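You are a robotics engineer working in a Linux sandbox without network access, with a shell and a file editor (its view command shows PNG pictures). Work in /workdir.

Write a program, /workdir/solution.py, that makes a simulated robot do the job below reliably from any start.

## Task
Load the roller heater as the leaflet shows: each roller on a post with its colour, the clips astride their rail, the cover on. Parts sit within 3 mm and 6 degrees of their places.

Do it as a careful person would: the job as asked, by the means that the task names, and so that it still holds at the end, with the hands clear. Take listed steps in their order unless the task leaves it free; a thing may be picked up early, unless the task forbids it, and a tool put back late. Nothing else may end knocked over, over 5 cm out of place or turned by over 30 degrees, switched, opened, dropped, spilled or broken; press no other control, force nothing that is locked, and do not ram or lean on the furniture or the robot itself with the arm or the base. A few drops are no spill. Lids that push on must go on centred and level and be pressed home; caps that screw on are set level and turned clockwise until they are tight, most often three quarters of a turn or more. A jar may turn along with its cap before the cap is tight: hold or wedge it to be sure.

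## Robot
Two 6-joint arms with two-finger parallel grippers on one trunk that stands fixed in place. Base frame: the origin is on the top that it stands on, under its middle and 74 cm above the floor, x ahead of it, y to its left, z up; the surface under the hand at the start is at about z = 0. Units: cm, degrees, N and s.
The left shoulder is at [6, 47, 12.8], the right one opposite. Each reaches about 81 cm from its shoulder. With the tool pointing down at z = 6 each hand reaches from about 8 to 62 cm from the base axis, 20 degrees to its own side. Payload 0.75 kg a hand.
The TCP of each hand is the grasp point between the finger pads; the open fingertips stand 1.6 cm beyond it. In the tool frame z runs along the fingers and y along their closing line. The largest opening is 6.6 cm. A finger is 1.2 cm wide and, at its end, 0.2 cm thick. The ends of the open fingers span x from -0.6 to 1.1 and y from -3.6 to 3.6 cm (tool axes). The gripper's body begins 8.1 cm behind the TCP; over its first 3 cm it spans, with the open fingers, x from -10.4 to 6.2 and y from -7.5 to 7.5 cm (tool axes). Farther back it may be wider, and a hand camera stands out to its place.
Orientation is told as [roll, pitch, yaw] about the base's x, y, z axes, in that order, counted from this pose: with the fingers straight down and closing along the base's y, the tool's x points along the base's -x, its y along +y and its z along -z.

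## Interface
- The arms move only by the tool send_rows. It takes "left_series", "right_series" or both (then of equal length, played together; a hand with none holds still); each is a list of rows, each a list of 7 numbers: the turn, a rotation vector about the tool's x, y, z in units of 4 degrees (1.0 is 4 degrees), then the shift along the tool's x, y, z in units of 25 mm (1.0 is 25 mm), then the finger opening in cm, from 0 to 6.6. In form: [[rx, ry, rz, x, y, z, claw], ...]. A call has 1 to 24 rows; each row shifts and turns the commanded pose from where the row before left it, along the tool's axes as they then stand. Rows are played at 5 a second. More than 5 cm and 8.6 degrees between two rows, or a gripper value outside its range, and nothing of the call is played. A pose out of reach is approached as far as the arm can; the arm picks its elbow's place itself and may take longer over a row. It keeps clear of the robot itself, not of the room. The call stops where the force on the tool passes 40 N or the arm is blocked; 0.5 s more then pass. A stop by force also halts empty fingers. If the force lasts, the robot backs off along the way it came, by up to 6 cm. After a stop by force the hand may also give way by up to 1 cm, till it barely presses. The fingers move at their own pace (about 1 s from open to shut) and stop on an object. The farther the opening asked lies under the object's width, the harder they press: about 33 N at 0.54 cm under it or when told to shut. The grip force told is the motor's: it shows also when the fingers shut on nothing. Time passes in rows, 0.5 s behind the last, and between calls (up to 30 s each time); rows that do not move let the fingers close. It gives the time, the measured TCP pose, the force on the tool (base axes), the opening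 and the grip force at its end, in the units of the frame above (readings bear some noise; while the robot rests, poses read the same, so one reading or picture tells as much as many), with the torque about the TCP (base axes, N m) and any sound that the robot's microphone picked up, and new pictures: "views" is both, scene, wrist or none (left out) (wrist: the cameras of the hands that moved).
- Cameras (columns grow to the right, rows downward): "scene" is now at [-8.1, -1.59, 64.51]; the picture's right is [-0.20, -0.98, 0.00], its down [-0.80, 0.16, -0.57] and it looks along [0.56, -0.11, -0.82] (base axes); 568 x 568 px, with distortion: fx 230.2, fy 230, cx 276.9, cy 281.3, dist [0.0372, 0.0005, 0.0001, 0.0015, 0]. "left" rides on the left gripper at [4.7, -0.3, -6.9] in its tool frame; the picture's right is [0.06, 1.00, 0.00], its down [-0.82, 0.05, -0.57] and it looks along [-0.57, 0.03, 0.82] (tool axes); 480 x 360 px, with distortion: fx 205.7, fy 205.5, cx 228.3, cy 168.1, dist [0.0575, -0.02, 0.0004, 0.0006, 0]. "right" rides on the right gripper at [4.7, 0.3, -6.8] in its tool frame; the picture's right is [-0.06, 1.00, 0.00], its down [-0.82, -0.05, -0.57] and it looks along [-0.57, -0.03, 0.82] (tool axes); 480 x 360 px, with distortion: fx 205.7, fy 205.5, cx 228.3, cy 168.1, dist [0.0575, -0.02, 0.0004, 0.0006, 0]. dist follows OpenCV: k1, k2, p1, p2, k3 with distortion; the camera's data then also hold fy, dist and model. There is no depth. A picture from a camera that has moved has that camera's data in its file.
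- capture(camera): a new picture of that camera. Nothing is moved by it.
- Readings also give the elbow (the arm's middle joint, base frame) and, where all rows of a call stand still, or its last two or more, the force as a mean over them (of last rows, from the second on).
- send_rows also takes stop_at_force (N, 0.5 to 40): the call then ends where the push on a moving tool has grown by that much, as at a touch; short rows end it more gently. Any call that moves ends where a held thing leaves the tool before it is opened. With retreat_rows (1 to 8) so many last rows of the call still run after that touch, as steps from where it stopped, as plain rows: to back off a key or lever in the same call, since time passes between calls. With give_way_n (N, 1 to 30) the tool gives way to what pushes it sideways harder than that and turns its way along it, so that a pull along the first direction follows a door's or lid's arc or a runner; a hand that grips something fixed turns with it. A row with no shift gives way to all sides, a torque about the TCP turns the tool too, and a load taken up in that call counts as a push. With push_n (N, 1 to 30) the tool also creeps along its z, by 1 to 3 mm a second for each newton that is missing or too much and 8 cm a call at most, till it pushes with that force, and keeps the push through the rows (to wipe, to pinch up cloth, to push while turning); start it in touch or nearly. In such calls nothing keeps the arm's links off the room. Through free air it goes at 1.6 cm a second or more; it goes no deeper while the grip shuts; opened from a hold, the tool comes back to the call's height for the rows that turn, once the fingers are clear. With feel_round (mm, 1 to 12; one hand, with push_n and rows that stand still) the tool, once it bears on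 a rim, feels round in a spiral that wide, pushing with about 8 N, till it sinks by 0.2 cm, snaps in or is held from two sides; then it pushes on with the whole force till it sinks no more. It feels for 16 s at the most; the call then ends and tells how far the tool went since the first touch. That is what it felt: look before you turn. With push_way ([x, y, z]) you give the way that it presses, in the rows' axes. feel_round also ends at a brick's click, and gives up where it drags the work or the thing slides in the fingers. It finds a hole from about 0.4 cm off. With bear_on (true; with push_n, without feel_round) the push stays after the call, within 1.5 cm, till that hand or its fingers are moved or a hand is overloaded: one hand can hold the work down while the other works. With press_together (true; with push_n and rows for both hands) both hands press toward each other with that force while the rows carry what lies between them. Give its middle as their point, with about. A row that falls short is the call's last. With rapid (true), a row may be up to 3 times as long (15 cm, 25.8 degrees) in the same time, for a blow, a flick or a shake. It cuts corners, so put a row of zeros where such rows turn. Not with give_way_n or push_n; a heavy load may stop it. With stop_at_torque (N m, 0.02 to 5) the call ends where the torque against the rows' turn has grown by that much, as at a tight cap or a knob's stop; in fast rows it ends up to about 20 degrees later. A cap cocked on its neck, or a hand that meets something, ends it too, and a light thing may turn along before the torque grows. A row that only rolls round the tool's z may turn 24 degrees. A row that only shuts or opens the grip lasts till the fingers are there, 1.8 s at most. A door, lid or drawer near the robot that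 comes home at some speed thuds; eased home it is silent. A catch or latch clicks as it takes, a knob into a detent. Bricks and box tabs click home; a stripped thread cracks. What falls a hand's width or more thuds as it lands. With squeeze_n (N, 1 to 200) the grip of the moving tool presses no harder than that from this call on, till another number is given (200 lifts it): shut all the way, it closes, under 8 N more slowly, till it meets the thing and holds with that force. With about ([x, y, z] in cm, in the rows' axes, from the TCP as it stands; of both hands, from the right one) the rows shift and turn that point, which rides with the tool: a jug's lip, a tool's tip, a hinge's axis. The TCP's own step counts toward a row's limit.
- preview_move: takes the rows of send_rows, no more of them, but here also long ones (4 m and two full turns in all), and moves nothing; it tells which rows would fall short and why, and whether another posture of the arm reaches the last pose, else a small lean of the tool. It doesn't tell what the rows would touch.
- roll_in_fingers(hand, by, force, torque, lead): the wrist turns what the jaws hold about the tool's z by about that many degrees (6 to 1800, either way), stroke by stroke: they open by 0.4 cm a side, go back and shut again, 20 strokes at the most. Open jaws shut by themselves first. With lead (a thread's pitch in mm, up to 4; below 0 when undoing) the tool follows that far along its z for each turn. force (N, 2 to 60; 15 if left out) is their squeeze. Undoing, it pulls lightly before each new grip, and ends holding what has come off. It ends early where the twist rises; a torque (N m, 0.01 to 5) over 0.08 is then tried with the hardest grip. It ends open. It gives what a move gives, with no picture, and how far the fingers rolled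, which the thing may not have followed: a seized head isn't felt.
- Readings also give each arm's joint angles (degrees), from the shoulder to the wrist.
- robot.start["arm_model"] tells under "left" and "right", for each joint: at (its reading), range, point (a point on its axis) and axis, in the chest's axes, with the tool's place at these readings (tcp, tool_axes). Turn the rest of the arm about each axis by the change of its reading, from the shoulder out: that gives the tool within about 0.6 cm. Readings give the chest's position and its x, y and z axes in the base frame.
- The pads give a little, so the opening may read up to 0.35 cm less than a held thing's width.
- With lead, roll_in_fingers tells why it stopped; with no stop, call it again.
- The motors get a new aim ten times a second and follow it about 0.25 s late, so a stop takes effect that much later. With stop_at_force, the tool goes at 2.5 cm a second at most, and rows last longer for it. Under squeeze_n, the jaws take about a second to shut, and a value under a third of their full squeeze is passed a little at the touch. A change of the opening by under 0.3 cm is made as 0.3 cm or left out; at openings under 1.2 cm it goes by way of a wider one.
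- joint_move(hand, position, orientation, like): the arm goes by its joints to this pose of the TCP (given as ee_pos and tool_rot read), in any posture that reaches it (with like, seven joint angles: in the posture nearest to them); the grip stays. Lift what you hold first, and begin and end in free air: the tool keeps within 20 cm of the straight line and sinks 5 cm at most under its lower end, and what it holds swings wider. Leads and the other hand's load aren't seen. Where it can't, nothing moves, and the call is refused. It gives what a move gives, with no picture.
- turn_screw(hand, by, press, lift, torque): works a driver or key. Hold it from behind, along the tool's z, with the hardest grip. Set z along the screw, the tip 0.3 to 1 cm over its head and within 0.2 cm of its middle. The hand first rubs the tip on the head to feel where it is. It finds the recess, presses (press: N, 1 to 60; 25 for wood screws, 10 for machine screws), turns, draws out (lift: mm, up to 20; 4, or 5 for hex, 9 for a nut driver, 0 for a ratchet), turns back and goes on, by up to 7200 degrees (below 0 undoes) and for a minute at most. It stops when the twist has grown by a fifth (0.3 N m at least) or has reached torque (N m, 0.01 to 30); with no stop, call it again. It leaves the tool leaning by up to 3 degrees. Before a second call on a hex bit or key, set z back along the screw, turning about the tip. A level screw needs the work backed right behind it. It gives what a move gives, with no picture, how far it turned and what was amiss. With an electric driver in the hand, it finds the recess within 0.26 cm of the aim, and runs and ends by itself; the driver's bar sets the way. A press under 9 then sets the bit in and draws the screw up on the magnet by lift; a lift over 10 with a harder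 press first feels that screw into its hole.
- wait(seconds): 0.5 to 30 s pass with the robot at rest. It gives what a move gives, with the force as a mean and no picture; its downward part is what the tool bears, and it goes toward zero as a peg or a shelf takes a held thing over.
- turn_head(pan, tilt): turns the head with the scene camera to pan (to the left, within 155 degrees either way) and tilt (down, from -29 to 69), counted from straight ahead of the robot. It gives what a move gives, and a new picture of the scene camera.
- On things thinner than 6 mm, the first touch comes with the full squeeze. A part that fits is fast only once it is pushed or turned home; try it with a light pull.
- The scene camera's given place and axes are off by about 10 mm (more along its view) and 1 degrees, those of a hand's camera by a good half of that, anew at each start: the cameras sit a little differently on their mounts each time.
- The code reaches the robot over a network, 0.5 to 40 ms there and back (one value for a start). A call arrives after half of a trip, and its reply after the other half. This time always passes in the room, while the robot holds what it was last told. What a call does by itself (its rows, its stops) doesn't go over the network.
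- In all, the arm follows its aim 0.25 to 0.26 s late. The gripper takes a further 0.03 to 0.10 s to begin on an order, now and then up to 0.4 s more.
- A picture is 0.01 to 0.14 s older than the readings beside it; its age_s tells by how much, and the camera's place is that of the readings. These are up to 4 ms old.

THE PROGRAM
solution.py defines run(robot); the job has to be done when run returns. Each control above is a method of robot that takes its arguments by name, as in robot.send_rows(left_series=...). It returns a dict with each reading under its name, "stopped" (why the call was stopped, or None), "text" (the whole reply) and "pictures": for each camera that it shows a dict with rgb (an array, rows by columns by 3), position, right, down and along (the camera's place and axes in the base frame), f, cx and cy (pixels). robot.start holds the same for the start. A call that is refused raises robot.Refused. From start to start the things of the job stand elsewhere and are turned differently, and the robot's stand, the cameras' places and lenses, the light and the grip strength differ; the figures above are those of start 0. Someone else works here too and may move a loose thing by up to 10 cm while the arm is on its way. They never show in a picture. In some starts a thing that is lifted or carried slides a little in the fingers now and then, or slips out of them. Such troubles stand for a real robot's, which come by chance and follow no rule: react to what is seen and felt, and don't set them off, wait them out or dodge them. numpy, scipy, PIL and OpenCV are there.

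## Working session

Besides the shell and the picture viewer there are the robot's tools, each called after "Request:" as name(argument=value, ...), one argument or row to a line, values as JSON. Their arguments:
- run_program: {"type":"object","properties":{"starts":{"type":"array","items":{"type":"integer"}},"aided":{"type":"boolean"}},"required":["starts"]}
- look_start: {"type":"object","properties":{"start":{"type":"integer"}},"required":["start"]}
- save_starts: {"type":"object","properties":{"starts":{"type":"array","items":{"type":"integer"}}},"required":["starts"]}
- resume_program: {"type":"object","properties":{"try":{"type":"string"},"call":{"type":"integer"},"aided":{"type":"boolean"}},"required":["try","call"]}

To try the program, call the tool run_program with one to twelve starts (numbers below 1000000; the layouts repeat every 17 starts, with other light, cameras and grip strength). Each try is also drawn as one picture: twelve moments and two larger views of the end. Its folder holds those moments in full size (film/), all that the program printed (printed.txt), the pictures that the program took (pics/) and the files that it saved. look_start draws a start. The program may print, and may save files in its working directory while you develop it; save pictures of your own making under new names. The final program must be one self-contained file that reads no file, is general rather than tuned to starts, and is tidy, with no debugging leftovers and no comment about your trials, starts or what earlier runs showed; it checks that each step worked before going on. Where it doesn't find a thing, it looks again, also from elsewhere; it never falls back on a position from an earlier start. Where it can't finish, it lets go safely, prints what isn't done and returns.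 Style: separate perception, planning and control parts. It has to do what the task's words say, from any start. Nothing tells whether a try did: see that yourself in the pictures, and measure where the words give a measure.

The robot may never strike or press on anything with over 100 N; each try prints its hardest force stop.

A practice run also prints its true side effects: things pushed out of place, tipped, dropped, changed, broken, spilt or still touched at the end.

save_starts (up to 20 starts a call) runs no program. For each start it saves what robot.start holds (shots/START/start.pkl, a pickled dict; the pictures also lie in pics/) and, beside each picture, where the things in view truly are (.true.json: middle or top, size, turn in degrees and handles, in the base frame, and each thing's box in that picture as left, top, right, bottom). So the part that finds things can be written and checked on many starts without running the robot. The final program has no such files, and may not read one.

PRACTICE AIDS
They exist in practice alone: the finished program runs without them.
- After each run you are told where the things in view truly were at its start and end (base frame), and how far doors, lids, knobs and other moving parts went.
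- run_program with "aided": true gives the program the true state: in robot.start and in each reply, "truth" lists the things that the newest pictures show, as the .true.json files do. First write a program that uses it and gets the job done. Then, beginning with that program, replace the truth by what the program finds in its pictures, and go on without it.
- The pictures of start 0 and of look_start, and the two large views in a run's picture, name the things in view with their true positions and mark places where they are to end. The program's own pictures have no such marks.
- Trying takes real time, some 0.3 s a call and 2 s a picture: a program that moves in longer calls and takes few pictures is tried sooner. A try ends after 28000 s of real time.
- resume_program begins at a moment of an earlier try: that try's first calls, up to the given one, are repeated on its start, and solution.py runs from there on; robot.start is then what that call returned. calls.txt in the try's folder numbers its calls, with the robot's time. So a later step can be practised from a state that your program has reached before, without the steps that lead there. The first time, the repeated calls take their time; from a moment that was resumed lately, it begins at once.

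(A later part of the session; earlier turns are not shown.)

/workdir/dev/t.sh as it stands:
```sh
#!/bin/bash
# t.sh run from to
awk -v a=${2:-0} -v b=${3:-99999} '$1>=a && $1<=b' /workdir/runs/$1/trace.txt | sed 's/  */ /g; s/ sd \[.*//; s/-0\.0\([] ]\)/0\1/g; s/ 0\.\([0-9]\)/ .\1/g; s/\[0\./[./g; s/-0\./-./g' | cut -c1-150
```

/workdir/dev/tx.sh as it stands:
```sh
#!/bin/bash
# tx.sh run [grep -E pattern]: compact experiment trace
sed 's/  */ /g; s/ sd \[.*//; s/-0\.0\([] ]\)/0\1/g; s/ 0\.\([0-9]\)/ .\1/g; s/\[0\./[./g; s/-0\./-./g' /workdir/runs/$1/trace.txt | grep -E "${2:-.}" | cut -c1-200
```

Request:
run_program(
  starts=[170,171,172,173,174,176,177,179,181,182,185,186],
)

```text
start 170: the program ran to its end; ended at 867 s after 763 calls; force stops 0; side effects: none; picture: runs/056_start170/film.png
truly, at the start (base frame, cm): roller heater middle [23.9, -9.5, 4.8], turned 87.0 degrees; large roller middle [48.6, 26.2, 3.7], turned 151.0 degrees; large roller middle [38.9, 1.3, 3.1], turned -33.0 degrees; large roller middle [32.8, 19.0, 3.7], turned -90.0 degrees; large roller middle [26.3, 26.5, 3.7], turned -90.0 degrees; medium roller middle [47.5, 16.0, 3.7], turned 78.0 degrees; medium roller middle [35.8, 27.0, 3.7], turned -90.0 degrees; medium roller middle [28.5, 11.0, 3.7], turned 177.0 degrees; small roller middle [39.6, 22.2, 3.7], turned -90.0 degrees; small roller middle [26.9, 21.9, 3.7], turned -179.0 degrees; small roller middle [28.1, 17.5, 3.7], turned -15.0 degrees; roller clip middle [29.8, -33.5, 2.5], turned -94.0 degrees; roller clip middle [30.5, -39.8, 2.5], turned 21.0 degrees; roller clip middle [26.8, -45.5, 2.5], turned -90.0 degrees; roller clip middle [26.8, -51.5, 2.5], turned -90.0 degrees; clear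 roller cover middle [43.4, -42.5, 5.7], turned -90.0 degrees
truly, at the end (base frame, cm): roller heater middle [23.9, -9.4, 4.8], turned 87.0 degrees; large roller middle [20.6, -4.5, 8.1], turned 98.0 degrees; large roller middle [19.9, -19.5, 8.1], turned -54.0 degrees; large roller middle [20.4, -9.4, 8.1], turned -143.0 degrees; large roller middle [20.1, -14.4, 8.1], turned -108.0 degrees; medium roller middle [27.2, -20.2, 8.1], turned -17.0 degrees; medium roller middle [27.4, -16.4, 8.1], turned -159.0 degrees; medium roller middle [27.5, -12.7, 8.1], turned 164.0 degrees; small roller middle [27.7, -9.1, 8.1], turned -99.0 degrees; small roller middle [27.9, -6.0, 8.1], turned 168.0 degrees; small roller middle [28.0, -2.9, 8.1], turned -47.0 degrees; roller clip middle [26.0, 0.9, 6.9], turned -93.0 degrees; roller clip middle [23.0, 1.0, 6.9], turned -95.0 degrees; roller clip middle [28.9, 0.7, 6.9], turned -92.0 degrees; roller clip middle [20.0, 1.2, 6.9], turned -93.0 degrees; clear roller cover middle [24.0, -9.3, 9.4], turned -93.0 degrees
calls 763 |

start 171: the program ran to its end; ended at 1061 s after 860 calls; force stops 0; side effects: none; picture: runs/056_start171/film.png
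truly, at the start (base frame, cm): roller heater middle [21.5, -6.7, 4.8], turned 179.0 degrees; large roller middle [36.7, 34.7, 3.7], turned 126.0 degrees; large roller middle [34.8, 16.0, 3.7], turned -90.0 degrees; large roller middle [24.4, 24.4, 3.7], turned -171.0 degrees; large roller middle [21.3, 31.5, 3.7], turned -90.0 degrees; medium roller middle [41.2, 20.2, 3.7], turned -139.0 degrees; medium roller middle [30.8, 32.0, 3.7], turned -90.0 degrees; medium roller middle [23.7, 17.9, 3.7], turned 125.0 degrees; small roller middle [39.6, 14.7, 3.7], turned -39.0 degrees; small roller middle [37.8, 26.1, 3.7], turned 30.0 degrees; small roller middle [22.7, 9.3, 3.1], turned 76.0 degrees; roller clip middle [20.2, -31.0, 2.5], turned -142.0 degrees; roller clip middle [25.6, -35.8, 2.5], turned -45.0 degrees; roller clip middle [21.8, -40.5, 2.5], turned -90.0 degrees; roller clip middle [21.8, -46.5, 2.5], turned -90.0 degrees; clear roller cover middle [38.4, -37.5, 5.7], turned -90.0 degrees
truly, at the end (base frame, cm): roller heater middle [21.3, -6.7, 4.8], turned 180.0 degrees; large roller middle [16.5, -10.1, 8.1], turned 45.0 degrees; large roller middle [31.4, -10.2, 8.1], turned -127.0 degrees; large roller middle [26.5, -10.2, 8.1], turned -131.0 degrees; large roller middle [21.5, -10.1, 8.1], turned -90.0 degrees; medium roller middle [28.1, -2.9, 8.1], turned -79.0 degrees; medium roller middle [24.3, -2.9, 8.1], turned -150.0 degrees; medium roller middle [31.9, -3.0, 8.1], turned 75.0 degrees; small roller middle [20.9, -2.9, 8.1], turned -9.0 degrees; small roller middle [17.7, -2.9, 8.1], turned 22.0 degrees; small roller middle [14.6, -2.9, 8.1], turned 127.0 degrees; roller clip middle [10.9, -5.0, 6.9], turned 179.0 degrees; roller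 clip middle [10.9, -2.2, 6.9], turned 0.0 degrees; roller clip middle [10.9, -8.1, 6.9], turned -1.0 degrees; roller clip middle [10.9, -11.1, 6.9], turned -1.0 degrees; clear roller cover middle [21.4, -6.6, 9.4], turned 0.0 degrees
calls 860 | 713 SETBACK a clip has moved | 778 SETBACK a clip has moved | 828 SETBACK a cover has moved

start 172: the program ran to its end; ended at 772 s after 677 calls; force stops 0; side effects: none; picture: runs/056_start172/film.png
truly, at the start (base frame, cm): roller heater middle [23.7, -7.7, 4.8], turned -155.0 degrees; large roller middle [43.0, 20.6, 3.7], turned 174.0 degrees; large roller middle [33.0, 15.5, 3.7], turned -94.0 degrees; large roller middle [25.3, 23.3, 3.7], turned 107.0 degrees; large roller middle [21.3, 31.5, 3.7], turned -90.0 degrees; medium roller middle [41.7, 26.0, 3.7], turned 83.0 degrees; medium roller middle [30.8, 32.0, 3.7], turned -90.0 degrees; medium roller middle [33.1, 8.5, 3.1], turned 4.0 degrees; small roller middle [42.1, 15.8, 3.7], turned -90.0 degrees; small roller middle [31.6, 25.2, 3.7], turned -169.0 degrees; small roller middle [25.1, 8.9, 3.1], turned 72.0 degrees; roller clip middle [26.7, -31.6, 2.5], turned -125.0 degrees; roller clip middle [25.1, -25.4, 2.5], turned 135.0 degrees; roller clip middle [21.8, -40.5, 2.5], turned -90.0 degrees; roller clip middle [21.8, -46.5, 2.5], turned -90.0 degrees; clear roller cover middle [38.4, -37.5, 5.7], turned -90.0 degrees
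truly, at the end (base frame, cm): roller heater middle [23.6, -7.6, 4.8], turned -155.0 degrees; large roller middle [25.3, -10.6, 8.1], turned 140.0 degrees; large roller middle [20.7, -12.8, 8.1], turned -110.0 degrees; large roller middle [29.8, -8.6, 8.1], turned 71.0 degrees; large roller middle [34.3, -6.5, 8.1], turned -117.0 degrees; medium roller middle [31.7, 0.2, 8.1], turned 37.0 degrees; medium roller middle [24.8, -2.9, 8.1], turned -114.0 degrees; medium roller middle [28.3, -1.3, 8.1], turned -71.0 degrees; small roller middle [18.8, -5.7, 8.1], turned -174.0 degrees; small roller middle [15.9, -7.0, 8.1], turned 115.0 degrees; small roller middle [21.6, -4.4, 8.1], turned 7.0 degrees; roller clip middle [13.5, -10.5, 6.9], turned 24.0 degrees; roller clip middle [12.3, -7.9, 6.9], turned -156.0 degrees; roller clip middle [14.8, -13.3, 6.9], turned 26.0 degrees; roller clip middle [16.0, -15.9, 6.9], turned 25.0 degrees; clear roller cover middle [23.7, -7.6, 9.4], turned -155.0 degrees
calls 677 | 424 SETBACK a clip has moved | 533 SETBACK a clip has moved | 594 SETBACK a clip has moved

start 173: the program ran to its end; ended at 896 s after 783 calls; force stops 0; side effects: none; picture: runs/056_start173/film.png
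truly, at the start (base frame, cm): roller heater middle [28.3, -3.4, 4.8], turned 165.0 degrees; large roller middle [46.7, 39.6, 3.7], turned -176.0 degrees; large roller middle [39.8, 21.0, 3.7], turned -90.0 degrees; large roller middle [34.1, 19.9, 3.7], turned -67.0 degrees; large roller middle [26.3, 36.5, 3.7], turned -90.0 degrees; medium roller middle [26.5, 30.6, 3.7], turned -104.0 degrees; medium roller middle [35.8, 37.0, 3.7], turned -90.0 degrees; medium roller middle [24.0, 24.2, 3.7], turned -59.0 degrees; small roller middle [48.0, 24.2, 3.7], turned 74.0 degrees; small roller middle [41.4, 39.8, 3.7], turned 180.0 degrees; small roller middle [37.4, 11.4, 3.1], turned 135.0 degrees; roller clip middle [24.3, -26.9, 2.5], turned 29.0 degrees; roller clip middle [30.4, -25.5, 2.5], turned -29.0 degrees; roller clip middle [26.1, -37.4, 2.5], turned -106.0 degrees; roller clip middle [23.0, -44.4, 2.5], turned -140.0 degrees; clear roller cover middle [42.3, -33.2, 5.7], turned -93.0 degrees
truly, at the end (base frame, cm): roller heater middle [28.2, -3.5, 4.8], turned 165.0 degrees; large roller middle [27.5, -6.8, 8.1], turned 140.0 degrees; large roller middle [37.1, -9.5, 8.1], turned 145.0 degrees; large roller middle [32.4, -8.2, 8.1], turned -61.0 degrees; large roller middle [22.7, -5.6, 8.1], turned -83.0 degrees; medium roller middle [35.7, -1.6, 8.1], turned -69.0 degrees; medium roller middle [39.4, -2.5, 8.1], turned -135.0 degrees; medium roller middle [32.0, -0.6, 8.1], turned -92.0 degrees; small roller middle [22.7, 1.9, 8.1], turned 31.0 degrees; small roller middle [25.7, 1.1, 8.1], turned 136.0 degrees; small roller middle [28.7, 0.3, 8.1], turned 162.0 degrees; roller clip middle [18.5, 0.7, 6.9], turned -15.0 degrees; roller clip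 middle [17.8, -2.2, 6.9], turned -15.0 degrees; roller clip middle [19.3, 3.5, 6.9], turned -15.0 degrees; roller clip middle [17.0, -5.1, 6.9], turned 165.0 degrees; clear roller cover middle [28.2, -3.4, 9.4], turned 165.0 degrees
calls 783 | 441 SETBACK a clip has moved

start 174: the program ran to its end; ended at 879 s after 774 calls; force stops 1, the hardest at 40 N; side effects: none; picture: runs/056_start174/film.png
truly, at the start (base frame, cm): roller heater middle [26.2, -2.2, 4.8], turned -8.0 degrees; large roller middle [46.3, 37.0, 3.7], turned -90.0 degrees; large roller middle [38.7, 23.3, 3.7], turned -136.0 degrees; large roller middle [32.6, 26.3, 3.7], turned 5.0 degrees; large roller middle [26.3, 36.5, 3.7], turned -90.0 degrees; medium roller middle [46.9, 31.8, 3.7], turned 138.0 degrees; medium roller middle [35.8, 37.0, 3.7], turned -90.0 degrees; medium roller middle [26.3, 21.0, 3.7], turned -90.0 degrees; small roller middle [49.6, 20.1, 3.7], turned -39.0 degrees; small roller middle [40.9, 35.7, 3.7], turned 107.0 degrees; small roller middle [27.4, 28.9, 3.7], turned 151.0 degrees; roller clip middle [37.8, -16.8, 1.9], turned 109.0 degrees; roller clip middle [30.0, -25.6, 2.5], turned -95.0 degrees; roller clip middle [25.8, -38.2, 2.5], turned -92.0 degrees; roller clip middle [25.7, -44.2, 2.5], turned -92.0 degrees; clear roller cover middle [42.5, -35.7, 5.7], turned -92.0 degrees
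truly, at the end (base frame, cm): roller heater middle [26.2, -2.3, 4.8], turned -8.0 degrees; large roller middle [31.4, 0.5, 8.1], turned -88.0 degrees; large roller middle [16.6, 2.6, 8.1], turned 126.0 degrees; large roller middle [21.5, 1.9, 8.1], turned 18.0 degrees; large roller middle [26.5, 1.3, 8.1], turned -138.0 degrees; medium roller middle [19.0, -5.1, 8.1], turned 141.0 degrees; medium roller middle [22.8, -5.6, 8.1], turned -130.0 degrees; medium roller middle [15.3, -4.6, 8.1], turned -128.0 degrees; small roller middle [26.2, -6.0, 8.1], turned -69.0 degrees; small roller middle [32.4, -6.9, 8.1], turned 101.0 degrees; small roller middle [29.2, -6.5, 8.1], turned 155.0 degrees; roller clip middle [35.9, -8.2, 6.9], turned -9.0 degrees; roller clip middle [36.7, -2.1, 6.9], turned -7.0 degrees; roller clip middle [37.2, 0.8, 6.9], turned -8.0 degrees; roller clip middle [36.3, -5.1, 6.9], turned -8.0 degrees; clear roller cover middle [26.2, -2.2, 9.4], turned 172.0 degrees
calls 774 | 538 SETBACK a clip has moved | 642 SETBACK the right arm stopped short: stopped (right hand): the force on the tool passe | 669 SETBACK the clip has shifted in the hand

start 176: the program ran to its end; ended at 744 s after 691 calls; force stops 0; side effects: none; picture: runs/056_start176/film.png
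truly, at the start (base frame, cm): roller heater middle [26.2, -0.1, 4.8], turned 174.0 degrees; large roller middle [47.2, 28.8, 3.7], turned -174.0 degrees; large roller middle [33.1, 24.1, 3.7], turned -1.0 degrees; large roller middle [26.0, 26.6, 3.7], turned -134.0 degrees; large roller middle [26.3, 36.5, 3.7], turned -90.0 degrees; medium roller middle [40.8, 34.2, 3.7], turned -76.0 degrees; medium roller middle [35.8, 37.0, 3.7], turned -90.0 degrees; medium roller middle [31.6, 12.3, 3.1], turned 83.0 degrees; small roller middle [47.0, 18.3, 3.7], turned -179.0 degrees; small roller middle [42.7, 26.6, 3.7], turned 2.0 degrees; small roller middle [33.0, 18.6, 3.7], turned 67.0 degrees; roller clip middle [28.4, -14.6, 1.9], turned 43.0 degrees; roller clip middle [31.9, -22.4, 2.5], turned 177.0 degrees; roller clip middle [25.7, -32.1, 2.5], turned 75.0 degrees; roller clip middle [24.1, -39.0, 2.5], turned -5.0 degrees; clear roller cover middle [42.4, -33.8, 5.7], turned -94.0 degrees
truly, at the end (base frame, cm): roller heater middle [26.2, -0.1, 4.8], turned 174.0 degrees; large roller middle [21.1, -3.0, 8.1], turned 130.0 degrees; large roller middle [31.0, -4.0, 8.1], turned 21.0 degrees; large roller middle [26.0, -3.5, 8.1], turned 170.0 degrees; large roller middle [36.0, -4.5, 8.1], turned -155.0 degrees; medium roller middle [29.5, 3.4, 8.1], turned -130.0 degrees; medium roller middle [37.1, 2.7, 8.1], turned -166.0 degrees; medium roller middle [33.4, 3.0, 8.1], turned 138.0 degrees; small roller middle [19.9, 4.3, 8.1], turned 174.0 degrees; small roller middle [23.0, 4.1, 8.1], turned -13.0 degrees; small roller middle [26.1, 3.7, 8.1], turned 112.0 degrees; roller clip middle [15.7, -0.4, 6.9], turned -6.0 degrees; roller clip middle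 [15.5, -3.4, 6.9], turned -6.0 degrees; roller clip middle [16.3, 5.4, 6.9], turned 175.0 degrees; roller clip middle [16.0, 2.5, 6.9], turned -6.0 degrees; clear roller cover middle [26.2, 0.0, 9.4], turned 175.0 degrees
calls 691 | 253 SETBACK the medium pink roller has shifted in the hand

start 177: the program ran to its end; ended at 779 s after 705 calls; force stops 0; side effects: none; picture: runs/056_start177/film.png
truly, at the start (base frame, cm): roller heater middle [27.7, 0.2, 4.8], turned -84.0 degrees; large roller middle [48.0, 21.5, 3.7], turned -150.0 degrees; large roller middle [35.0, 27.0, 3.7], turned 175.0 degrees; large roller middle [28.7, 29.4, 3.7], turned -159.0 degrees; large roller middle [26.3, 36.5, 3.7], turned -90.0 degrees; medium roller middle [47.4, 29.0, 3.7], turned -157.0 degrees; medium roller middle [35.8, 37.0, 3.7], turned -90.0 degrees; medium roller middle [26.3, 21.0, 3.7], turned -90.0 degrees; small roller middle [41.5, 35.3, 3.7], turned -111.0 degrees; small roller middle [47.2, 37.6, 3.7], turned -49.0 degrees; small roller middle [35.1, 20.5, 3.7], turned 86.0 degrees; roller clip middle [23.7, -21.7, 2.5], turned 87.0 degrees; roller clip middle [29.9, -29.6, 2.5], turned 167.0 degrees; roller clip middle [26.8, -35.5, 2.5], turned -90.0 degrees; roller clip middle [26.8, -41.5, 2.5], turned -90.0 degrees; clear roller cover middle [43.4, -32.5, 5.7], turned -90.0 degrees
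truly, at the end (base frame, cm): roller heater middle [27.7, 0.2, 4.8], turned -84.0 degrees; large roller middle [31.6, -4.2, 8.1], turned 136.0 degrees; large roller middle [30.6, 5.8, 8.1], turned 160.0 degrees; large roller middle [30.2, 10.7, 8.1], turned -143.0 degrees; large roller middle [31.2, 0.7, 8.1], turned -112.0 degrees; medium roller middle [23.3, 6.6, 8.1], turned 140.0 degrees; medium roller middle [23.7, 2.8, 8.1], turned 155.0 degrees; medium roller middle [22.9, 10.4, 8.1], turned -35.0 degrees; small roller middle [24.3, -3.7, 8.1], turned 142.0 degrees; small roller middle [24.6, -6.9, 8.1], turned -124.0 degrees; small roller middle [24.0, -0.7, 8.1], turned 85.0 degrees; roller clip middle [27.3, -10.3, 6.9], turned 96.0 degrees; roller clip middle [24.4, -10.6, 6.9], turned 95.0 degrees; roller clip middle [30.3, -10.0, 6.9], turned -84.0 degrees; roller clip middle [33.2, -9.7, 6.9], turned -85.0 degrees; clear roller cover middle [27.8, 0.1, 9.4], turned -84.0 degrees
calls 705 | 94 SETBACK the left arm stopped short: stopped in row 8 (left hand): the held thing left t

start 179: the program ran to its end; ended at 1048 s after 853 calls; force stops 1, the hardest at 40 N; side effects: none; picture: runs/056_start179/film.png
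truly, at the start (base frame, cm): roller heater middle [24.3, -14.8, 4.8], turned 9.0 degrees; large roller middle [47.7, 24.7, 3.7], turned -102.0 degrees; large roller middle [27.3, 3.9, 3.1], turned 96.0 degrees; large roller middle [27.9, 19.7, 3.7], turned -7.0 degrees; large roller middle [28.1, 28.4, 3.7], turned -102.0 degrees; medium roller middle [46.0, 16.4, 3.7], turned -102.0 degrees; medium roller middle [37.5, 26.9, 3.7], turned -102.0 degrees; medium roller middle [31.5, -1.5, 3.1], turned 16.0 degrees; small roller middle [43.7, 10.1, 3.7], turned -129.0 degrees; small roller middle [42.6, 21.7, 3.7], turned -98.0 degrees; small roller middle [40.0, 0.6, 3.1], turned -27.0 degrees; roller clip middle [24.1, -31.8, 2.5], turned -125.0 degrees; roller clip middle [32.0, -37.5, 2.5], turned -153.0 degrees; roller clip middle [19.2, -54.2, 1.9], turned -88.0 degrees; roller clip middle [24.9, -41.9, 2.5], turned -11.0 degrees; clear roller cover middle [43.4, -42.5, 5.7], turned -90.0 degrees
truly, at the end (base frame, cm): roller heater middle [24.3, -14.9, 4.8], turned 9.0 degrees; large roller middle [28.5, -10.7, 8.1], turned 171.0 degrees; large roller middle [23.5, -11.5, 8.1], turned 67.0 degrees; large roller middle [13.7, -12.9, 8.1], turned -7.0 degrees; large roller middle [18.6, -12.2, 8.1], turned -90.0 degrees; medium roller middle [18.2, -19.6, 8.1], turned -163.0 degrees; medium roller middle [22.0, -19.1, 8.1], turned -114.0 degrees; medium roller middle [14.4, -20.3, 8.1], turned 39.0 degrees; small roller middle [31.6, -17.6, 8.1], turned 130.0 degrees; small roller middle [25.4, -18.5, 8.1], turned 170.0 degrees; small roller middle [28.5, -18.1, 8.1], turned -28.0 degrees; roller clip middle [33.9, -8.8, 6.9], turned 8.0 degrees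; roller clip middle [35.2, -17.7, 7.0], turned 9.0 degrees; roller clip middle [34.8, -14.8, 6.9], turned -172.0 degrees; roller clip middle [34.4, -11.8, 6.9], turned 8.0 degrees; clear roller cover middle [24.3, -14.8, 9.4], turned -171.0 degrees
calls 853 | 729 SETBACK the right arm stopped short: stopped (right hand): the force on the tool passe | 754 SETBACK the clip has shifted in the hand | 820 SETBACK a cover has moved

start 181: the program ran to its end; ended at 997 s after 868 calls; force stops 0; side effects: none; picture: runs/056_start181/film.png
truly, at the start (base frame, cm): roller heater middle [29.2, -11.1, 4.8], turned -86.0 degrees; large roller middle [45.2, 18.1, 3.7], turned -29.0 degrees; large roller middle [39.8, 11.0, 3.7], turned -90.0 degrees; large roller middle [30.4, 17.0, 3.7], turned -57.0 degrees; large roller middle [26.3, 26.5, 3.7], turned -90.0 degrees; medium roller middle [40.6, 25.0, 3.7], turned -151.0 degrees; medium roller middle [35.8, 27.0, 3.7], turned -90.0 degrees; medium roller middle [24.1, 19.1, 3.7], turned -136.0 degrees; small roller middle [49.1, 10.9, 3.7], turned -159.0 degrees; small roller middle [45.8, 25.5, 3.7], turned -102.0 degrees; small roller middle [32.7, 11.2, 3.7], turned -90.0 degrees; roller clip middle [30.1, -30.2, 2.5], turned -33.0 degrees; roller clip middle [33.1, -40.6, 2.5], turned -126.0 degrees; roller clip middle [26.8, -45.5, 2.5], turned -90.0 degrees; roller clip middle [26.8, -51.5, 2.5], turned -90.0 degrees; clear roller cover middle [43.4, -42.5, 5.7], turned -90.0 degrees
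truly, at the end (base frame, cm): roller heater middle [29.1, -11.2, 4.8], turned -86.0 degrees; large roller middle [31.9, -0.7, 8.1], turned -57.0 degrees; large roller middle [32.8, -15.8, 8.1], turned -108.0 degrees; large roller middle [32.2, -5.8, 8.1], turned -63.0 degrees; large roller middle [32.6, -10.7, 8.1], turned -98.0 degrees; medium roller middle [25.1, -8.4, 8.1], turned 162.0 degrees; medium roller middle [24.6, -0.9, 8.1], turned -147.0 degrees; medium roller middle [24.9, -4.6, 8.1], turned -113.0 degrees; small roller middle [25.7, -18.2, 8.1], turned 154.0 degrees; small roller middle [25.4, -11.9, 8.1], turned -159.0 degrees; small roller middle [25.6, -14.9, 8.1], turned -83.0 degrees; roller clip middle [31.4, -21.4, 7.0], turned -86.0 degrees; roller clip middle [25.4, -21.8, 7.1], turned -87.0 degrees; roller clip middle [34.3, -21.3, 7.0], turned -87.0 degrees; roller clip middle [28.3, -21.6, 7.0], turned -87.0 degrees; clear roller cover middle [29.2, -11.2, 9.4], turned -87.0 degrees
calls 868 | 774 SETBACK the clip has shifted in the hand

start 182: the program ran to its end; ended at 1019 s after 826 calls; force stops 1, the hardest at 40 N; side effects: none; picture: runs/056_start182/film.png
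truly, at the start (base frame, cm): roller heater middle [31.4, -14.7, 4.8], turned -16.0 degrees; large roller middle [46.6, 20.3, 3.7], turned 117.0 degrees; large roller middle [39.8, 11.0, 3.7], turned -90.0 degrees; large roller middle [24.7, 16.2, 3.7], turned 64.0 degrees; large roller middle [26.3, 26.5, 3.7], turned -90.0 degrees; medium roller middle [31.7, 20.1, 3.7], turned 99.0 degrees; medium roller middle [35.8, 27.0, 3.7], turned -90.0 degrees; medium roller middle [30.4, 14.1, 3.7], turned -27.0 degrees; small roller middle [52.7, 13.7, 3.1], turned 106.0 degrees; small roller middle [39.8, 20.0, 3.7], turned -90.0 degrees; small roller middle [33.9, 8.3, 3.7], turned -6.0 degrees; roller clip middle [31.8, -34.4, 2.5], turned 107.0 degrees; roller clip middle [22.7, -37.9, 2.5], turned 171.0 degrees; roller clip middle [26.2, -45.0, 2.5], turned -92.0 degrees; roller clip middle [26.5, -53.9, 2.5], turned 70.0 degrees; clear roller cover middle [42.9, -42.4, 5.7], turned -92.0 degrees
truly, at the end (base frame, cm): roller heater middle [31.2, -14.7, 4.8], turned -16.0 degrees; large roller middle [32.0, -11.2, 8.1], turned 71.0 degrees; large roller middle [22.4, -8.4, 8.1], turned -87.0 degrees; large roller middle [36.8, -12.6, 8.1], turned 16.0 degrees; large roller middle [27.2, -9.8, 8.1], turned -82.0 degrees; medium roller middle [23.6, -16.4, 8.1], turned -26.0 degrees; medium roller middle [20.0, -15.3, 8.1], turned -124.0 degrees; medium roller middle [27.3, -17.4, 8.1], turned -39.0 degrees; small roller middle [36.7, -20.2, 8.1], turned -76.0 degrees; small roller middle [30.7, -18.4, 8.1], turned 145.0 degrees; small roller middle [33.6, -19.2, 8.1], turned -47.0 degrees; roller clip middle [40.8, -18.9, 6.9], turned 163.0 degrees; roller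 clip middle [42.5, -13.3, 6.9], turned 164.0 degrees; roller clip middle [41.7, -16.0, 6.9], turned -16.0 degrees; roller clip middle [40.0, -21.9, 6.9], turned 163.0 degrees; clear roller cover middle [31.2, -14.6, 9.4], turned 164.0 degrees
calls 826 | 577 SETBACK the right arm stopped short: stopped (right hand): the force on the tool passe | 593 SETBACK a clip has moved

start 185: the program ran to its end; ended at 880 s after 746 calls; force stops 1, the hardest at 40 N; side effects: none; picture: runs/056_start185/film.png
truly, at the start (base frame, cm): roller heater middle [29.2, -0.3, 4.8], turned -91.0 degrees; large roller middle [47.0, 38.6, 3.7], turned 67.0 degrees; large roller middle [41.8, 13.5, 3.1], turned 60.0 degrees; large roller middle [32.8, 29.0, 3.7], turned -90.0 degrees; large roller middle [26.3, 36.5, 3.7], turned -90.0 degrees; medium roller middle [47.9, 31.4, 3.7], turned -173.0 degrees; medium roller middle [35.8, 37.0, 3.7], turned -90.0 degrees; medium roller middle [27.7, 28.4, 3.7], turned 161.0 degrees; small roller middle [47.1, 20.8, 3.7], turned -90.0 degrees; small roller middle [41.1, 34.3, 3.7], turned -129.0 degrees; small roller middle [24.7, 21.3, 3.7], turned 133.0 degrees; roller clip middle [23.4, -20.8, 2.5], turned 63.0 degrees; roller clip middle [30.9, -24.0, 2.5], turned -106.0 degrees; roller clip middle [26.8, -35.5, 2.5], turned -90.0 degrees; roller clip middle [26.8, -41.5, 2.5], turned -90.0 degrees; clear roller cover middle [43.4, -32.5, 5.7], turned -90.0 degrees
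truly, at the end (base frame, cm): roller heater middle [29.2, -0.3, 4.8], turned -91.0 degrees; large roller middle [32.6, -5.2, 8.1], turned -12.0 degrees; large roller middle [32.8, 4.8, 8.1], turned 6.0 degrees; large roller middle [32.6, -0.2, 8.1], turned -118.0 degrees; large roller middle [32.9, 9.8, 8.1], turned -88.0 degrees; medium roller middle [25.5, 6.5, 8.1], turned 98.0 degrees; medium roller middle [25.5, 10.3, 8.1], turned -72.0 degrees; medium roller middle [25.4, 2.7, 8.1], turned -172.0 degrees; small roller middle [25.3, -7.0, 8.1], turned -133.0 degrees; small roller middle [25.3, -3.9, 8.1], turned 143.0 degrees; small roller middle [25.3, -0.7, 8.1], turned 103.0 degrees; roller clip middle [27.6, -10.7, 7.0], turned 89.0 degrees; roller clip middle [24.6, -10.6, 7.0], turned 88.0 degrees; roller clip middle [33.5, -10.8, 6.9], turned -90.0 degrees; roller clip middle [30.6, -10.7, 7.0], turned -91.0 degrees; clear roller cover middle [29.1, -0.4, 9.4], turned -91.0 degrees
calls 746 | 456 SETBACK the right arm stopped short: stopped (right hand): the force on the tool passe | 472 SETBACK a clip has moved | 538 SETBACK a clip is not where it was | 550 SETBACK a clip has moved

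start 186: the program ran to its end; ended at 1398 s after 690 calls; force stops 0; side effects: none; picture: runs/056_start186/film.png
truly, at the start (base frame, cm): roller heater middle [30.2, -9.8, 4.8], turned -93.0 degrees; large roller middle [43.5, 24.3, 3.7], turned 24.0 degrees; large roller middle [40.6, 8.5, 3.7], turned 5.0 degrees; large roller middle [31.6, 16.4, 3.7], turned 72.0 degrees; large roller middle [26.3, 26.5, 3.7], turned -90.0 degrees; medium roller middle [24.5, 21.4, 3.7], turned 117.0 degrees; medium roller middle [35.8, 27.0, 3.7], turned -90.0 degrees; medium roller middle [23.7, 15.1, 3.7], turned -77.0 degrees; small roller middle [49.6, 9.2, 3.7], turned 80.0 degrees; small roller middle [42.0, 15.9, 3.7], turned 147.0 degrees; small roller middle [35.9, 11.3, 3.7], turned 165.0 degrees; roller clip middle [32.0, -35.7, 2.5], turned 108.0 degrees; roller clip middle [32.0, -40.7, 2.5], turned -94.0 degrees; roller clip middle [25.2, -47.6, 2.5], turned 111.0 degrees; roller clip middle [24.5, -53.3, 2.5], turned -77.0 degrees; clear roller cover middle [42.7, -42.3, 5.7], turned -93.0 degrees
truly, at the end (base frame, cm): roller heater middle [30.2, -9.8, 4.8], turned -93.0 degrees; large roller middle [33.7, -9.8, 8.1], turned -71.0 degrees; large roller middle [34.2, 0.1, 8.1], turned 30.0 degrees; large roller middle [70.7, 12.3, 1.8], turned 145.0 degrees; large roller middle [33.9, -4.8, 8.1], turned -61.0 degrees; medium roller middle [24.5, 21.4, 3.7], turned 117.0 degrees; medium roller middle [35.8, 27.0, 3.7], turned -90.0 degrees; medium roller middle [23.7, 15.1, 3.7], turned -77.0 degrees; small roller middle [49.6, 9.2, 3.7], turned 80.0 degrees; small roller middle [42.0, 15.9, 3.7], turned 147.0 degrees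; small roller middle [35.9, 11.3, 3.7], turned 165.0 degrees; roller clip middle [32.0, -35.7, 2.5], turned 108.0 degrees; roller clip middle [32.0, -40.7, 2.5], turned -94.0 degrees; roller clip middle [25.2, -47.6, 2.5], turned 111.0 degrees; roller clip middle [24.5, -53.3, 2.5], turned -77.0 degrees; clear roller cover middle [42.7, -42.3, 5.7], turned -93.0 degrees
calls 690 | 57 SETBACK the large purple roller is not in the hand as it should be | 124 SETBACK the left arm stopped short: stopped in row 8 (left hand): the held thing left  | 217 SETBACK a large purple roller is not where it was | 279 SETBACK the left arm stopped short: stopped in row 13 (left hand): the held thing left | 284 SETBACK the left arm stopped short: out of reach | 364 SETBACK not found: large purple roller | 445 SETBACK not found: large purple roller | 526 SETBACK not found: large purple roller | 607 SETBACK not found: large purple roller | 688 SETBACK not found: large purple roller
```

```bash
cd /workdir && dev/t.sh 056_start186 44 62 | cut -c1-170; echo ...; dev/tx.sh 056_start186 'PLAN|SETBACK|SURVEY|EXAMINE|SITS' | cut -c1-170 | head -70
```

```text
 44 find large purple roller 65/109 s0.76 at [40.96 8.59 .23] yaw 0 tilt .3 d [.3 -.1 0][.30 .40 -.27]
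 45 go r [41.01 8.51 14.86] miss [-.4 .3 .1] [-.06 .07 -.58] b0.0 F [-15 -22 -7] w 5.3
 46 go r [41.15 8.69 11.49] miss [-.5 .3 .1] [-.20 -.11 -.41] b0.2 F [-14 -22 -5] w 5.3
 47 go r [41.15 8.72 10.14] miss [-.5 .4 -.1] [-.20 -.14 -.58] b-.2 F [-4 -5 2] w 5.3
 48 go r [41.09 8.63 9.47] miss [-.4 .4 -.1] [-.14 -.05 -.52] b-.8 F [5 5 5] w 5.3
 49 go r [40.93 8.64 8.95] miss [0 .1 -.1] [.02 -.06 -.30] b0.0 F [5 6 0] w 5.3
 50 go r [40.87 8.57 7.61] miss [.4 -.2 -.1] [.07 .01 .64] b-.8 F [-12 -19 -2] w 5.3
 51 find large purple roller 67/113 s0.86 at [40.84 8.47 .38] yaw .0 tilt .4 d [.4 .2 .0][-.11 -.11 .15]
 52 go r [40.78 8.39 5.36] miss [.7 -.5 .2] [.07 .06 .80] b-.3 F [18 27 0] w 5.3
 53 go r [40.77 8.37 4.59] miss [-.1 -.1 -.1] [.09 .07 .07] b-1.1 F [18 26 1] w 5.3
 54 fingers .0 -> 3.47
 55 go r [40.85 8.43 14.09] miss [-.2 .2 .0] [.01 .02 -.58] b-.7 F [8 11 -0] w 3.47
 55 PLAN ('right', 'large purple roller', 'held', 'grasp', 0, 'pitch 24', 'slot', 3, '[4.8 3.5 5.0]', 'tilt 0', 'cost .9')
 55 SEAT
 56 go r [33.56 -14.58 13.94] miss [-.4 .6 -.4] [-.13 -.38 -.44] b0.0 F [8 10 3] w 3.47
 57 held large purple roller NONE
 57 SETBACK the large purple roller is not in the hand as it should be
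 57 PRINT the large purple roller is not in the hand as it should be
 57 RECOVER
 58 fingers .0 -> 3.47
 59 PLAN ('right', 'large purple roller', 'held', 'grasp', 0, 'pitch 24', 'slot', None, '[14.0 -6.0 .0]', 'tilt 0', 'cost 6.8')
 59 PUT_DOWN
 60 go r [14.14 -5.79 14.07] miss [-.9 .1 .3] [-.14 -.21 -.57] b0.0 F [3 10 1] w 3.47
 61 held large purple roller 65/91 s0.82 at [14.06 -5.82 13.95] yaw 80.0 tilt .5 d [.2 .3 .0][.04 .01 -.09]
 62 go r [14.00 -5.90 7.15] miss [-.4 0 0] [.00 -.10 -.27] b0.0 F [2 2 5] w 3.47
...
 30 SURVEY
 42 PLAN ('right', 'large purple roller', '[40.7 8.2 3.9]', 'grasp', 3, 'pitch 24', 'slot', 3, '[4.8 3.5 5.0]', 'tilt 0', 'cost 3.9')
 55 PLAN ('right', 'large purple roller', 'held', 'grasp', 0, 'pitch 24', 'slot', 3, '[4.8 3.5 5.0]', 'tilt 0', 'cost .9')
 57 SETBACK the large purple roller is not in the hand as it should be
 59 PLAN ('right', 'large purple roller', 'held', 'grasp', 0, 'pitch 24', 'slot', None, '[14.0 -6.0 .0]', 'tilt 0', 'cost 6.8')
 72 PLAN ('left', 'large purple roller', '[14.0 -5.8 3.6]', 'grasp', 1, 'pitch 8', 'slot', 0, '[-10.2 3.5 5.0]', 'tilt 0', 'cost .8')
 88 PLAN ('left', 'large purple roller', 'held', 'grasp', 0, 'pitch 8', 'slot', 0, '[-10.2 3.5 5.0]', 'tilt 0', 'cost .7')
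 110 SITS 0 [.1 1.0 0][-.09 -.06 -.04] n 1 felt -.11
 110 PLAN ('left', 'large purple roller', '[31.7 16.2 3.9]', 'grasp', 0, 'pitch 0', 'slot', None, '[14.0 -2.0 .0]', 'tilt 0', 'cost 5.3')
 124 SETBACK the left arm stopped short: stopped in row 8 (left hand): the held thing left the tool; the commanded pose is now the measured one
 128 SURVEY
 128 EXAMINE
 136 EXAMINE
 144 PLAN ('left', 'large purple roller', '[44.0 24.2 3.9]', 'grasp', 0, 'pitch 0', 'slot', None, '[14.0 -2.0 .0]', 'tilt 0', 'cost 5.3')
 158 PLAN ('left', 'large purple roller', 'held', 'grasp', 0, 'pitch 0', 'slot', None, '[14.0 -2.0 .0]', 'tilt 0', 'cost 5.3')
 170 PLAN ('right', 'large purple roller', '[14.1 -2.1 3.4]', 'grasp', 0, 'pitch 0', 'slot', 2, '[-.2 3.5 5.0]', 'tilt 0', 'cost .4')
 186 PLAN ('right', 'large purple roller', 'held', 'grasp', 0, 'pitch 0', 'slot', 2, '[-.2 3.5 5.0]', 'tilt 0', 'cost .4')
 207 SITS 2 [-.2 1.1 .0][-.09 .02 -.08] n 1 felt -.16
 207 PLAN ('left', 'large purple roller', '[26.4 26.4 3.9]', 'grasp', 2, 'pitch 16', 'slot', 1, '[-5.2 3.5 5.0]', 'tilt 0', 'cost 1.6')
 217 SETBACK a large purple roller is not where it was
 219 SURVEY
 219 EXAMINE
 227 PLAN ('left', 'large purple roller', '[26.4 26.4 3.9]', 'grasp', 2, 'pitch 16', 'slot', 1, '[-5.2 3.5 5.0]', 'tilt 0', 'cost 1.8')
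 241 PLAN ('left', 'large purple roller', 'held', 'grasp', 0, 'pitch 16', 'slot', 1, '[-5.2 3.5 5.0]', 'tilt 0', 'cost 1.3')
 264 SITS 1 [-.6 1.4 0][-.14 -.09 -.01] n 1 felt -.05
 264 PLAN ('left', 'large purple roller', '[36.5 17.4 2.3]', 'grasp', 13, 'pitch 85', 'slot', None, '[42.6 40.0 1.9]', 'tilt 90', 'cost 13.1')
 279 SETBACK the left arm stopped short: stopped in row 13 (left hand): the held thing left the tool; the commanded pose is now the measured one
 283 SURVEY
 283 EXAMINE
 284 SETBACK the left arm stopped short: out of reach
 285 SURVEY
 364 SETBACK not found: large purple roller
 365 SURVEY
 445 SETBACK not found: large purple roller
 446 SURVEY
 526 SETBACK not found: large purple roller
 527 SURVEY
 607 SETBACK not found: large purple roller
 608 SURVEY
 688 SETBACK not found: large purple roller
```

View /workdir/runs/056_start186/film.png

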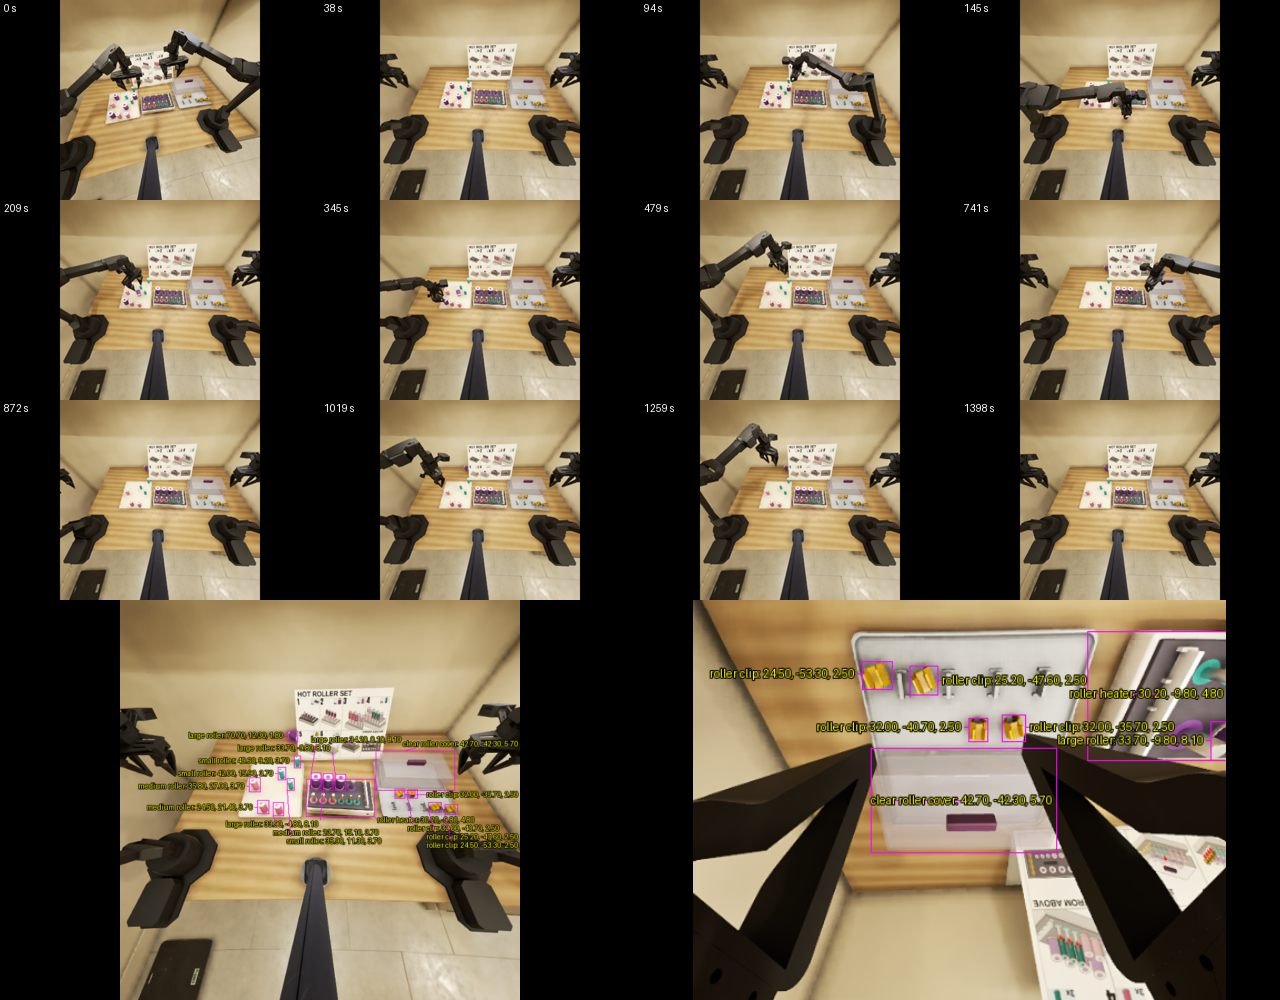

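```bash
cd /workdir && sed -n 75,222p src/90_job.py
```

```text
            arm.settle()
            if not arm.model.fit_mount(self.robot.start["pictures"][hand], self.robot.start[hand + "_gripper_width"]):
                arm.model.fit_mount(arm.picture(), arm.width)
        for hand in HANDS:
            for tool in heater_vantages(self.models[hand], table.heater, 6):
                fit = find_heater_askew(self.look_from(hand, tool), table.loaded, table.heater)
                if fit:
                    sightings.append((hand, self.arms[hand].q, fit))
        if min(sum(hand == sighting[0] for sighting in sightings) for hand in HANDS) < 4:
            raise Setback("the hands' cameras did not find the heater")
        table.heater, misses = calibrate(self.models, sightings, table.heater)
        for arm in self.arms.values():
            arm.goal, arm.model.doubt = arm.tool, CAMERA_DOUBT
        if misses.max() > 5:
            raise Setback("the views of the heater disagree")
        self.calibrated = True

    def sight_heater(self, view, loaded):
        """Make sure that the heater still is where it was. Returns its pose as this view has it."""
        table, was = self.table, self.table.heater
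        fit = fit_heater(view, loaded, was) or find_heater(view, loaded, was, 12, 35)
        if not fit:
            self.heater_lost = True
            raise Setback("the heater is not where it was")
        table.heater = on_table(fit.pose)
        if apart(table.heater, was) > 1.5:
            raise Setback("the heater has moved")
        return fit.pose

    def glimpse_heater(self, view, loaded, otherwise):
        """The heater's pose as a close view has it, or the given one if the view shows too little of it."""
        fit = fit_heater(view, loaded, self.table.heater) or find_heater(view, loaded, self.table.heater, 2, 5)
        return fit.pose if fit else otherwise

    # ---- The parts ----

    def note_standing(self, view):
        table = self.table
        for kind in table.missing():
            for place, doubt in find_standing(view.without(kind.stuff, table.things()), kind):
                if not table.on_heater(place[:3, 3]):
                    table.note(Part(kind, place, doubt))

    def examine(self, kind, point):
        """Look from several sides for a part that lies any way up near a point. Returns the views."""
        views = [self.look_from(hand, tool) for hand, tool in stations_round(self.models, point)]
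        things = self.table.things(self.table.loose)
        place = find_fallen([view.without(kind.stuff, things) for view in views], kind, point, things)
        if place is not None:
            self.table.note(Part(kind, place))
        for view in views:
            self.note_standing(view)
        return views

    def best_lead(self, views, examined):
        """The (kind, point) at which most views show a missing part's colour that nothing known explains."""
        table, leads = self.table, []
        for kind, view in itertools.product(table.missing(), views):
            view = view.without(kind.stuff, table.things(table.loose))
            leads += [(kind, point) for floor in (FOOT, AMONG_POSTS) for point in find_stains(view, kind, floor)
                      if table.on_heater(point) == (floor == AMONG_POSTS)
                      and all(np.linalg.norm(point - other) > 2.5 for other in examined)]
        return max(leads, key=lambda lead: sum(np.linalg.norm(lead[1] - point) < 3 for _, point in leads), default=None)

    def survey(self):
        """Look over the table, first where a part was lost, until every part that is still needed is known."""
        table, examined = self.table, []
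        lost, table.lost = table.lost, None
        views = self.examine(*lost) if lost else []
        for stations in ([], *survey_rounds(self.models)):
            for hand, tool in stations:
                if table.missing():
                    views.append(self.look_from(hand, tool))
                    self.note_standing(views[-1])
            for _ in range(3):
                lead = self.best_lead(views[-8:], examined)
                if lead:
                    examined.append(lead[1])
                    self.examine(*lead)

    def survey_anew(self):
        """Forget the loose parts and look at all of the table, which also shows more of where it is bare."""
        self.table.loose = []
        for stations in itertools.islice(survey_rounds(self.models), 2):
            for hand, tool in stations:
                self.note_standing(self.look_from(hand, tool))
        self.survey()

    def sight_part(self, arm, part, radius, swing):
        """Look at a loose part again and make sure that it still is where it was."""
        view, was = self.look(arm), part.place
        fit = find_part(view, part.kind, was, radius, swing, self.table.things())
        if not fit:
            self.table.lose(part.kind, was)
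            self.note_standing(view)
            raise Setback(f"a {part.kind.name} is not where it was")
        part.seen_at(right_way_up([view], part.kind, fit.pose, 0.6))
        change = inverse(was) @ part.place
        if apart(part.place, was) > 1.0 or change[2, 2] < 0.9 or not part.kind.round and abs(change[0, 0]) < 0.8:
            if fit.score < 0.85:  # a fallen part can look much like a standing one from one side
                self.table.lose(part.kind, part.place)
            raise Setback(f"a {part.kind.name} has moved")

    def sight_hold(self, arm, hold):
        """Look at the part in the hand. Returns the view with that part masked, or None if it isn't recognised."""
        view, was, kind = self.look(arm), hold.grasp, hold.kind
        if arm.width < 0.4:
            raise Setback(f"the {kind.name} has slipped out of the hand")
        fit = find_held(view, kind, arm.tool, was, self.table.things())
        if not fit or abs(arm.width - was.width) > 0.4:
            hold.held_by(was._replace(makeshift=True))
            return None
        hold.held_by(was._replace(tool=inverse(fit.pose) @ arm.tool))
        if differ(hold.grasp.tool, was.tool, 0.8, 8):
            raise Setback(f"the {kind.name} has shifted in the hand")
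        view.mask(apply(fit.pose, kind.shape.points[kind.shape.stuff != CLEAR]), convex=True)
        return view

    def sight_seated(self, view, move, heater=None):
        """The part's pose and the camera's place in the frame of its seat, or None if it isn't to be seen there.

        The heater's pose serves where the view doesn't show the heater well.
        """
        table, kind = self.table, move.part.kind
        if kind is not COVER:
            heater = self.glimpse_heater(view, table.loaded | {move.slot}, heater)
        if heater is None:
            return None
        seat = heater @ move.place
        fit = find_seated(view, kind, seat, [(heater_shape(table.loaded), heater)])
        return fit and (inverse(seat) @ fit.pose, apply(inverse(seat), view.eye))

    def sight_from_above(self, move):
        """Look at a seat from where the hand has let go of its part, or else from along the fingers' line."""
        table, arm = self.table, self.take_turn(move.hand)
        tool = table.heater @ move.place @ move.grasp.tool
        if apart(arm.tool, tool) < 2 and arm.opening > move.grasp.width:
            sighting = self.sight_seated(self.look(arm), move, table.heater)
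            if sighting:
                return sighting
        arm.opening = move.grasp.width + RELEASE_MARGIN
        arm.travel(drawn_back(tool, 7.5), move.grasp.pinch)
        view = self.look(arm)
        sighting = self.sight_seated(view, move, table.heater)
        if not sighting and move.part.kind is not COVER:
            self.sight_heater(view, table.loaded)
        return sighting
```

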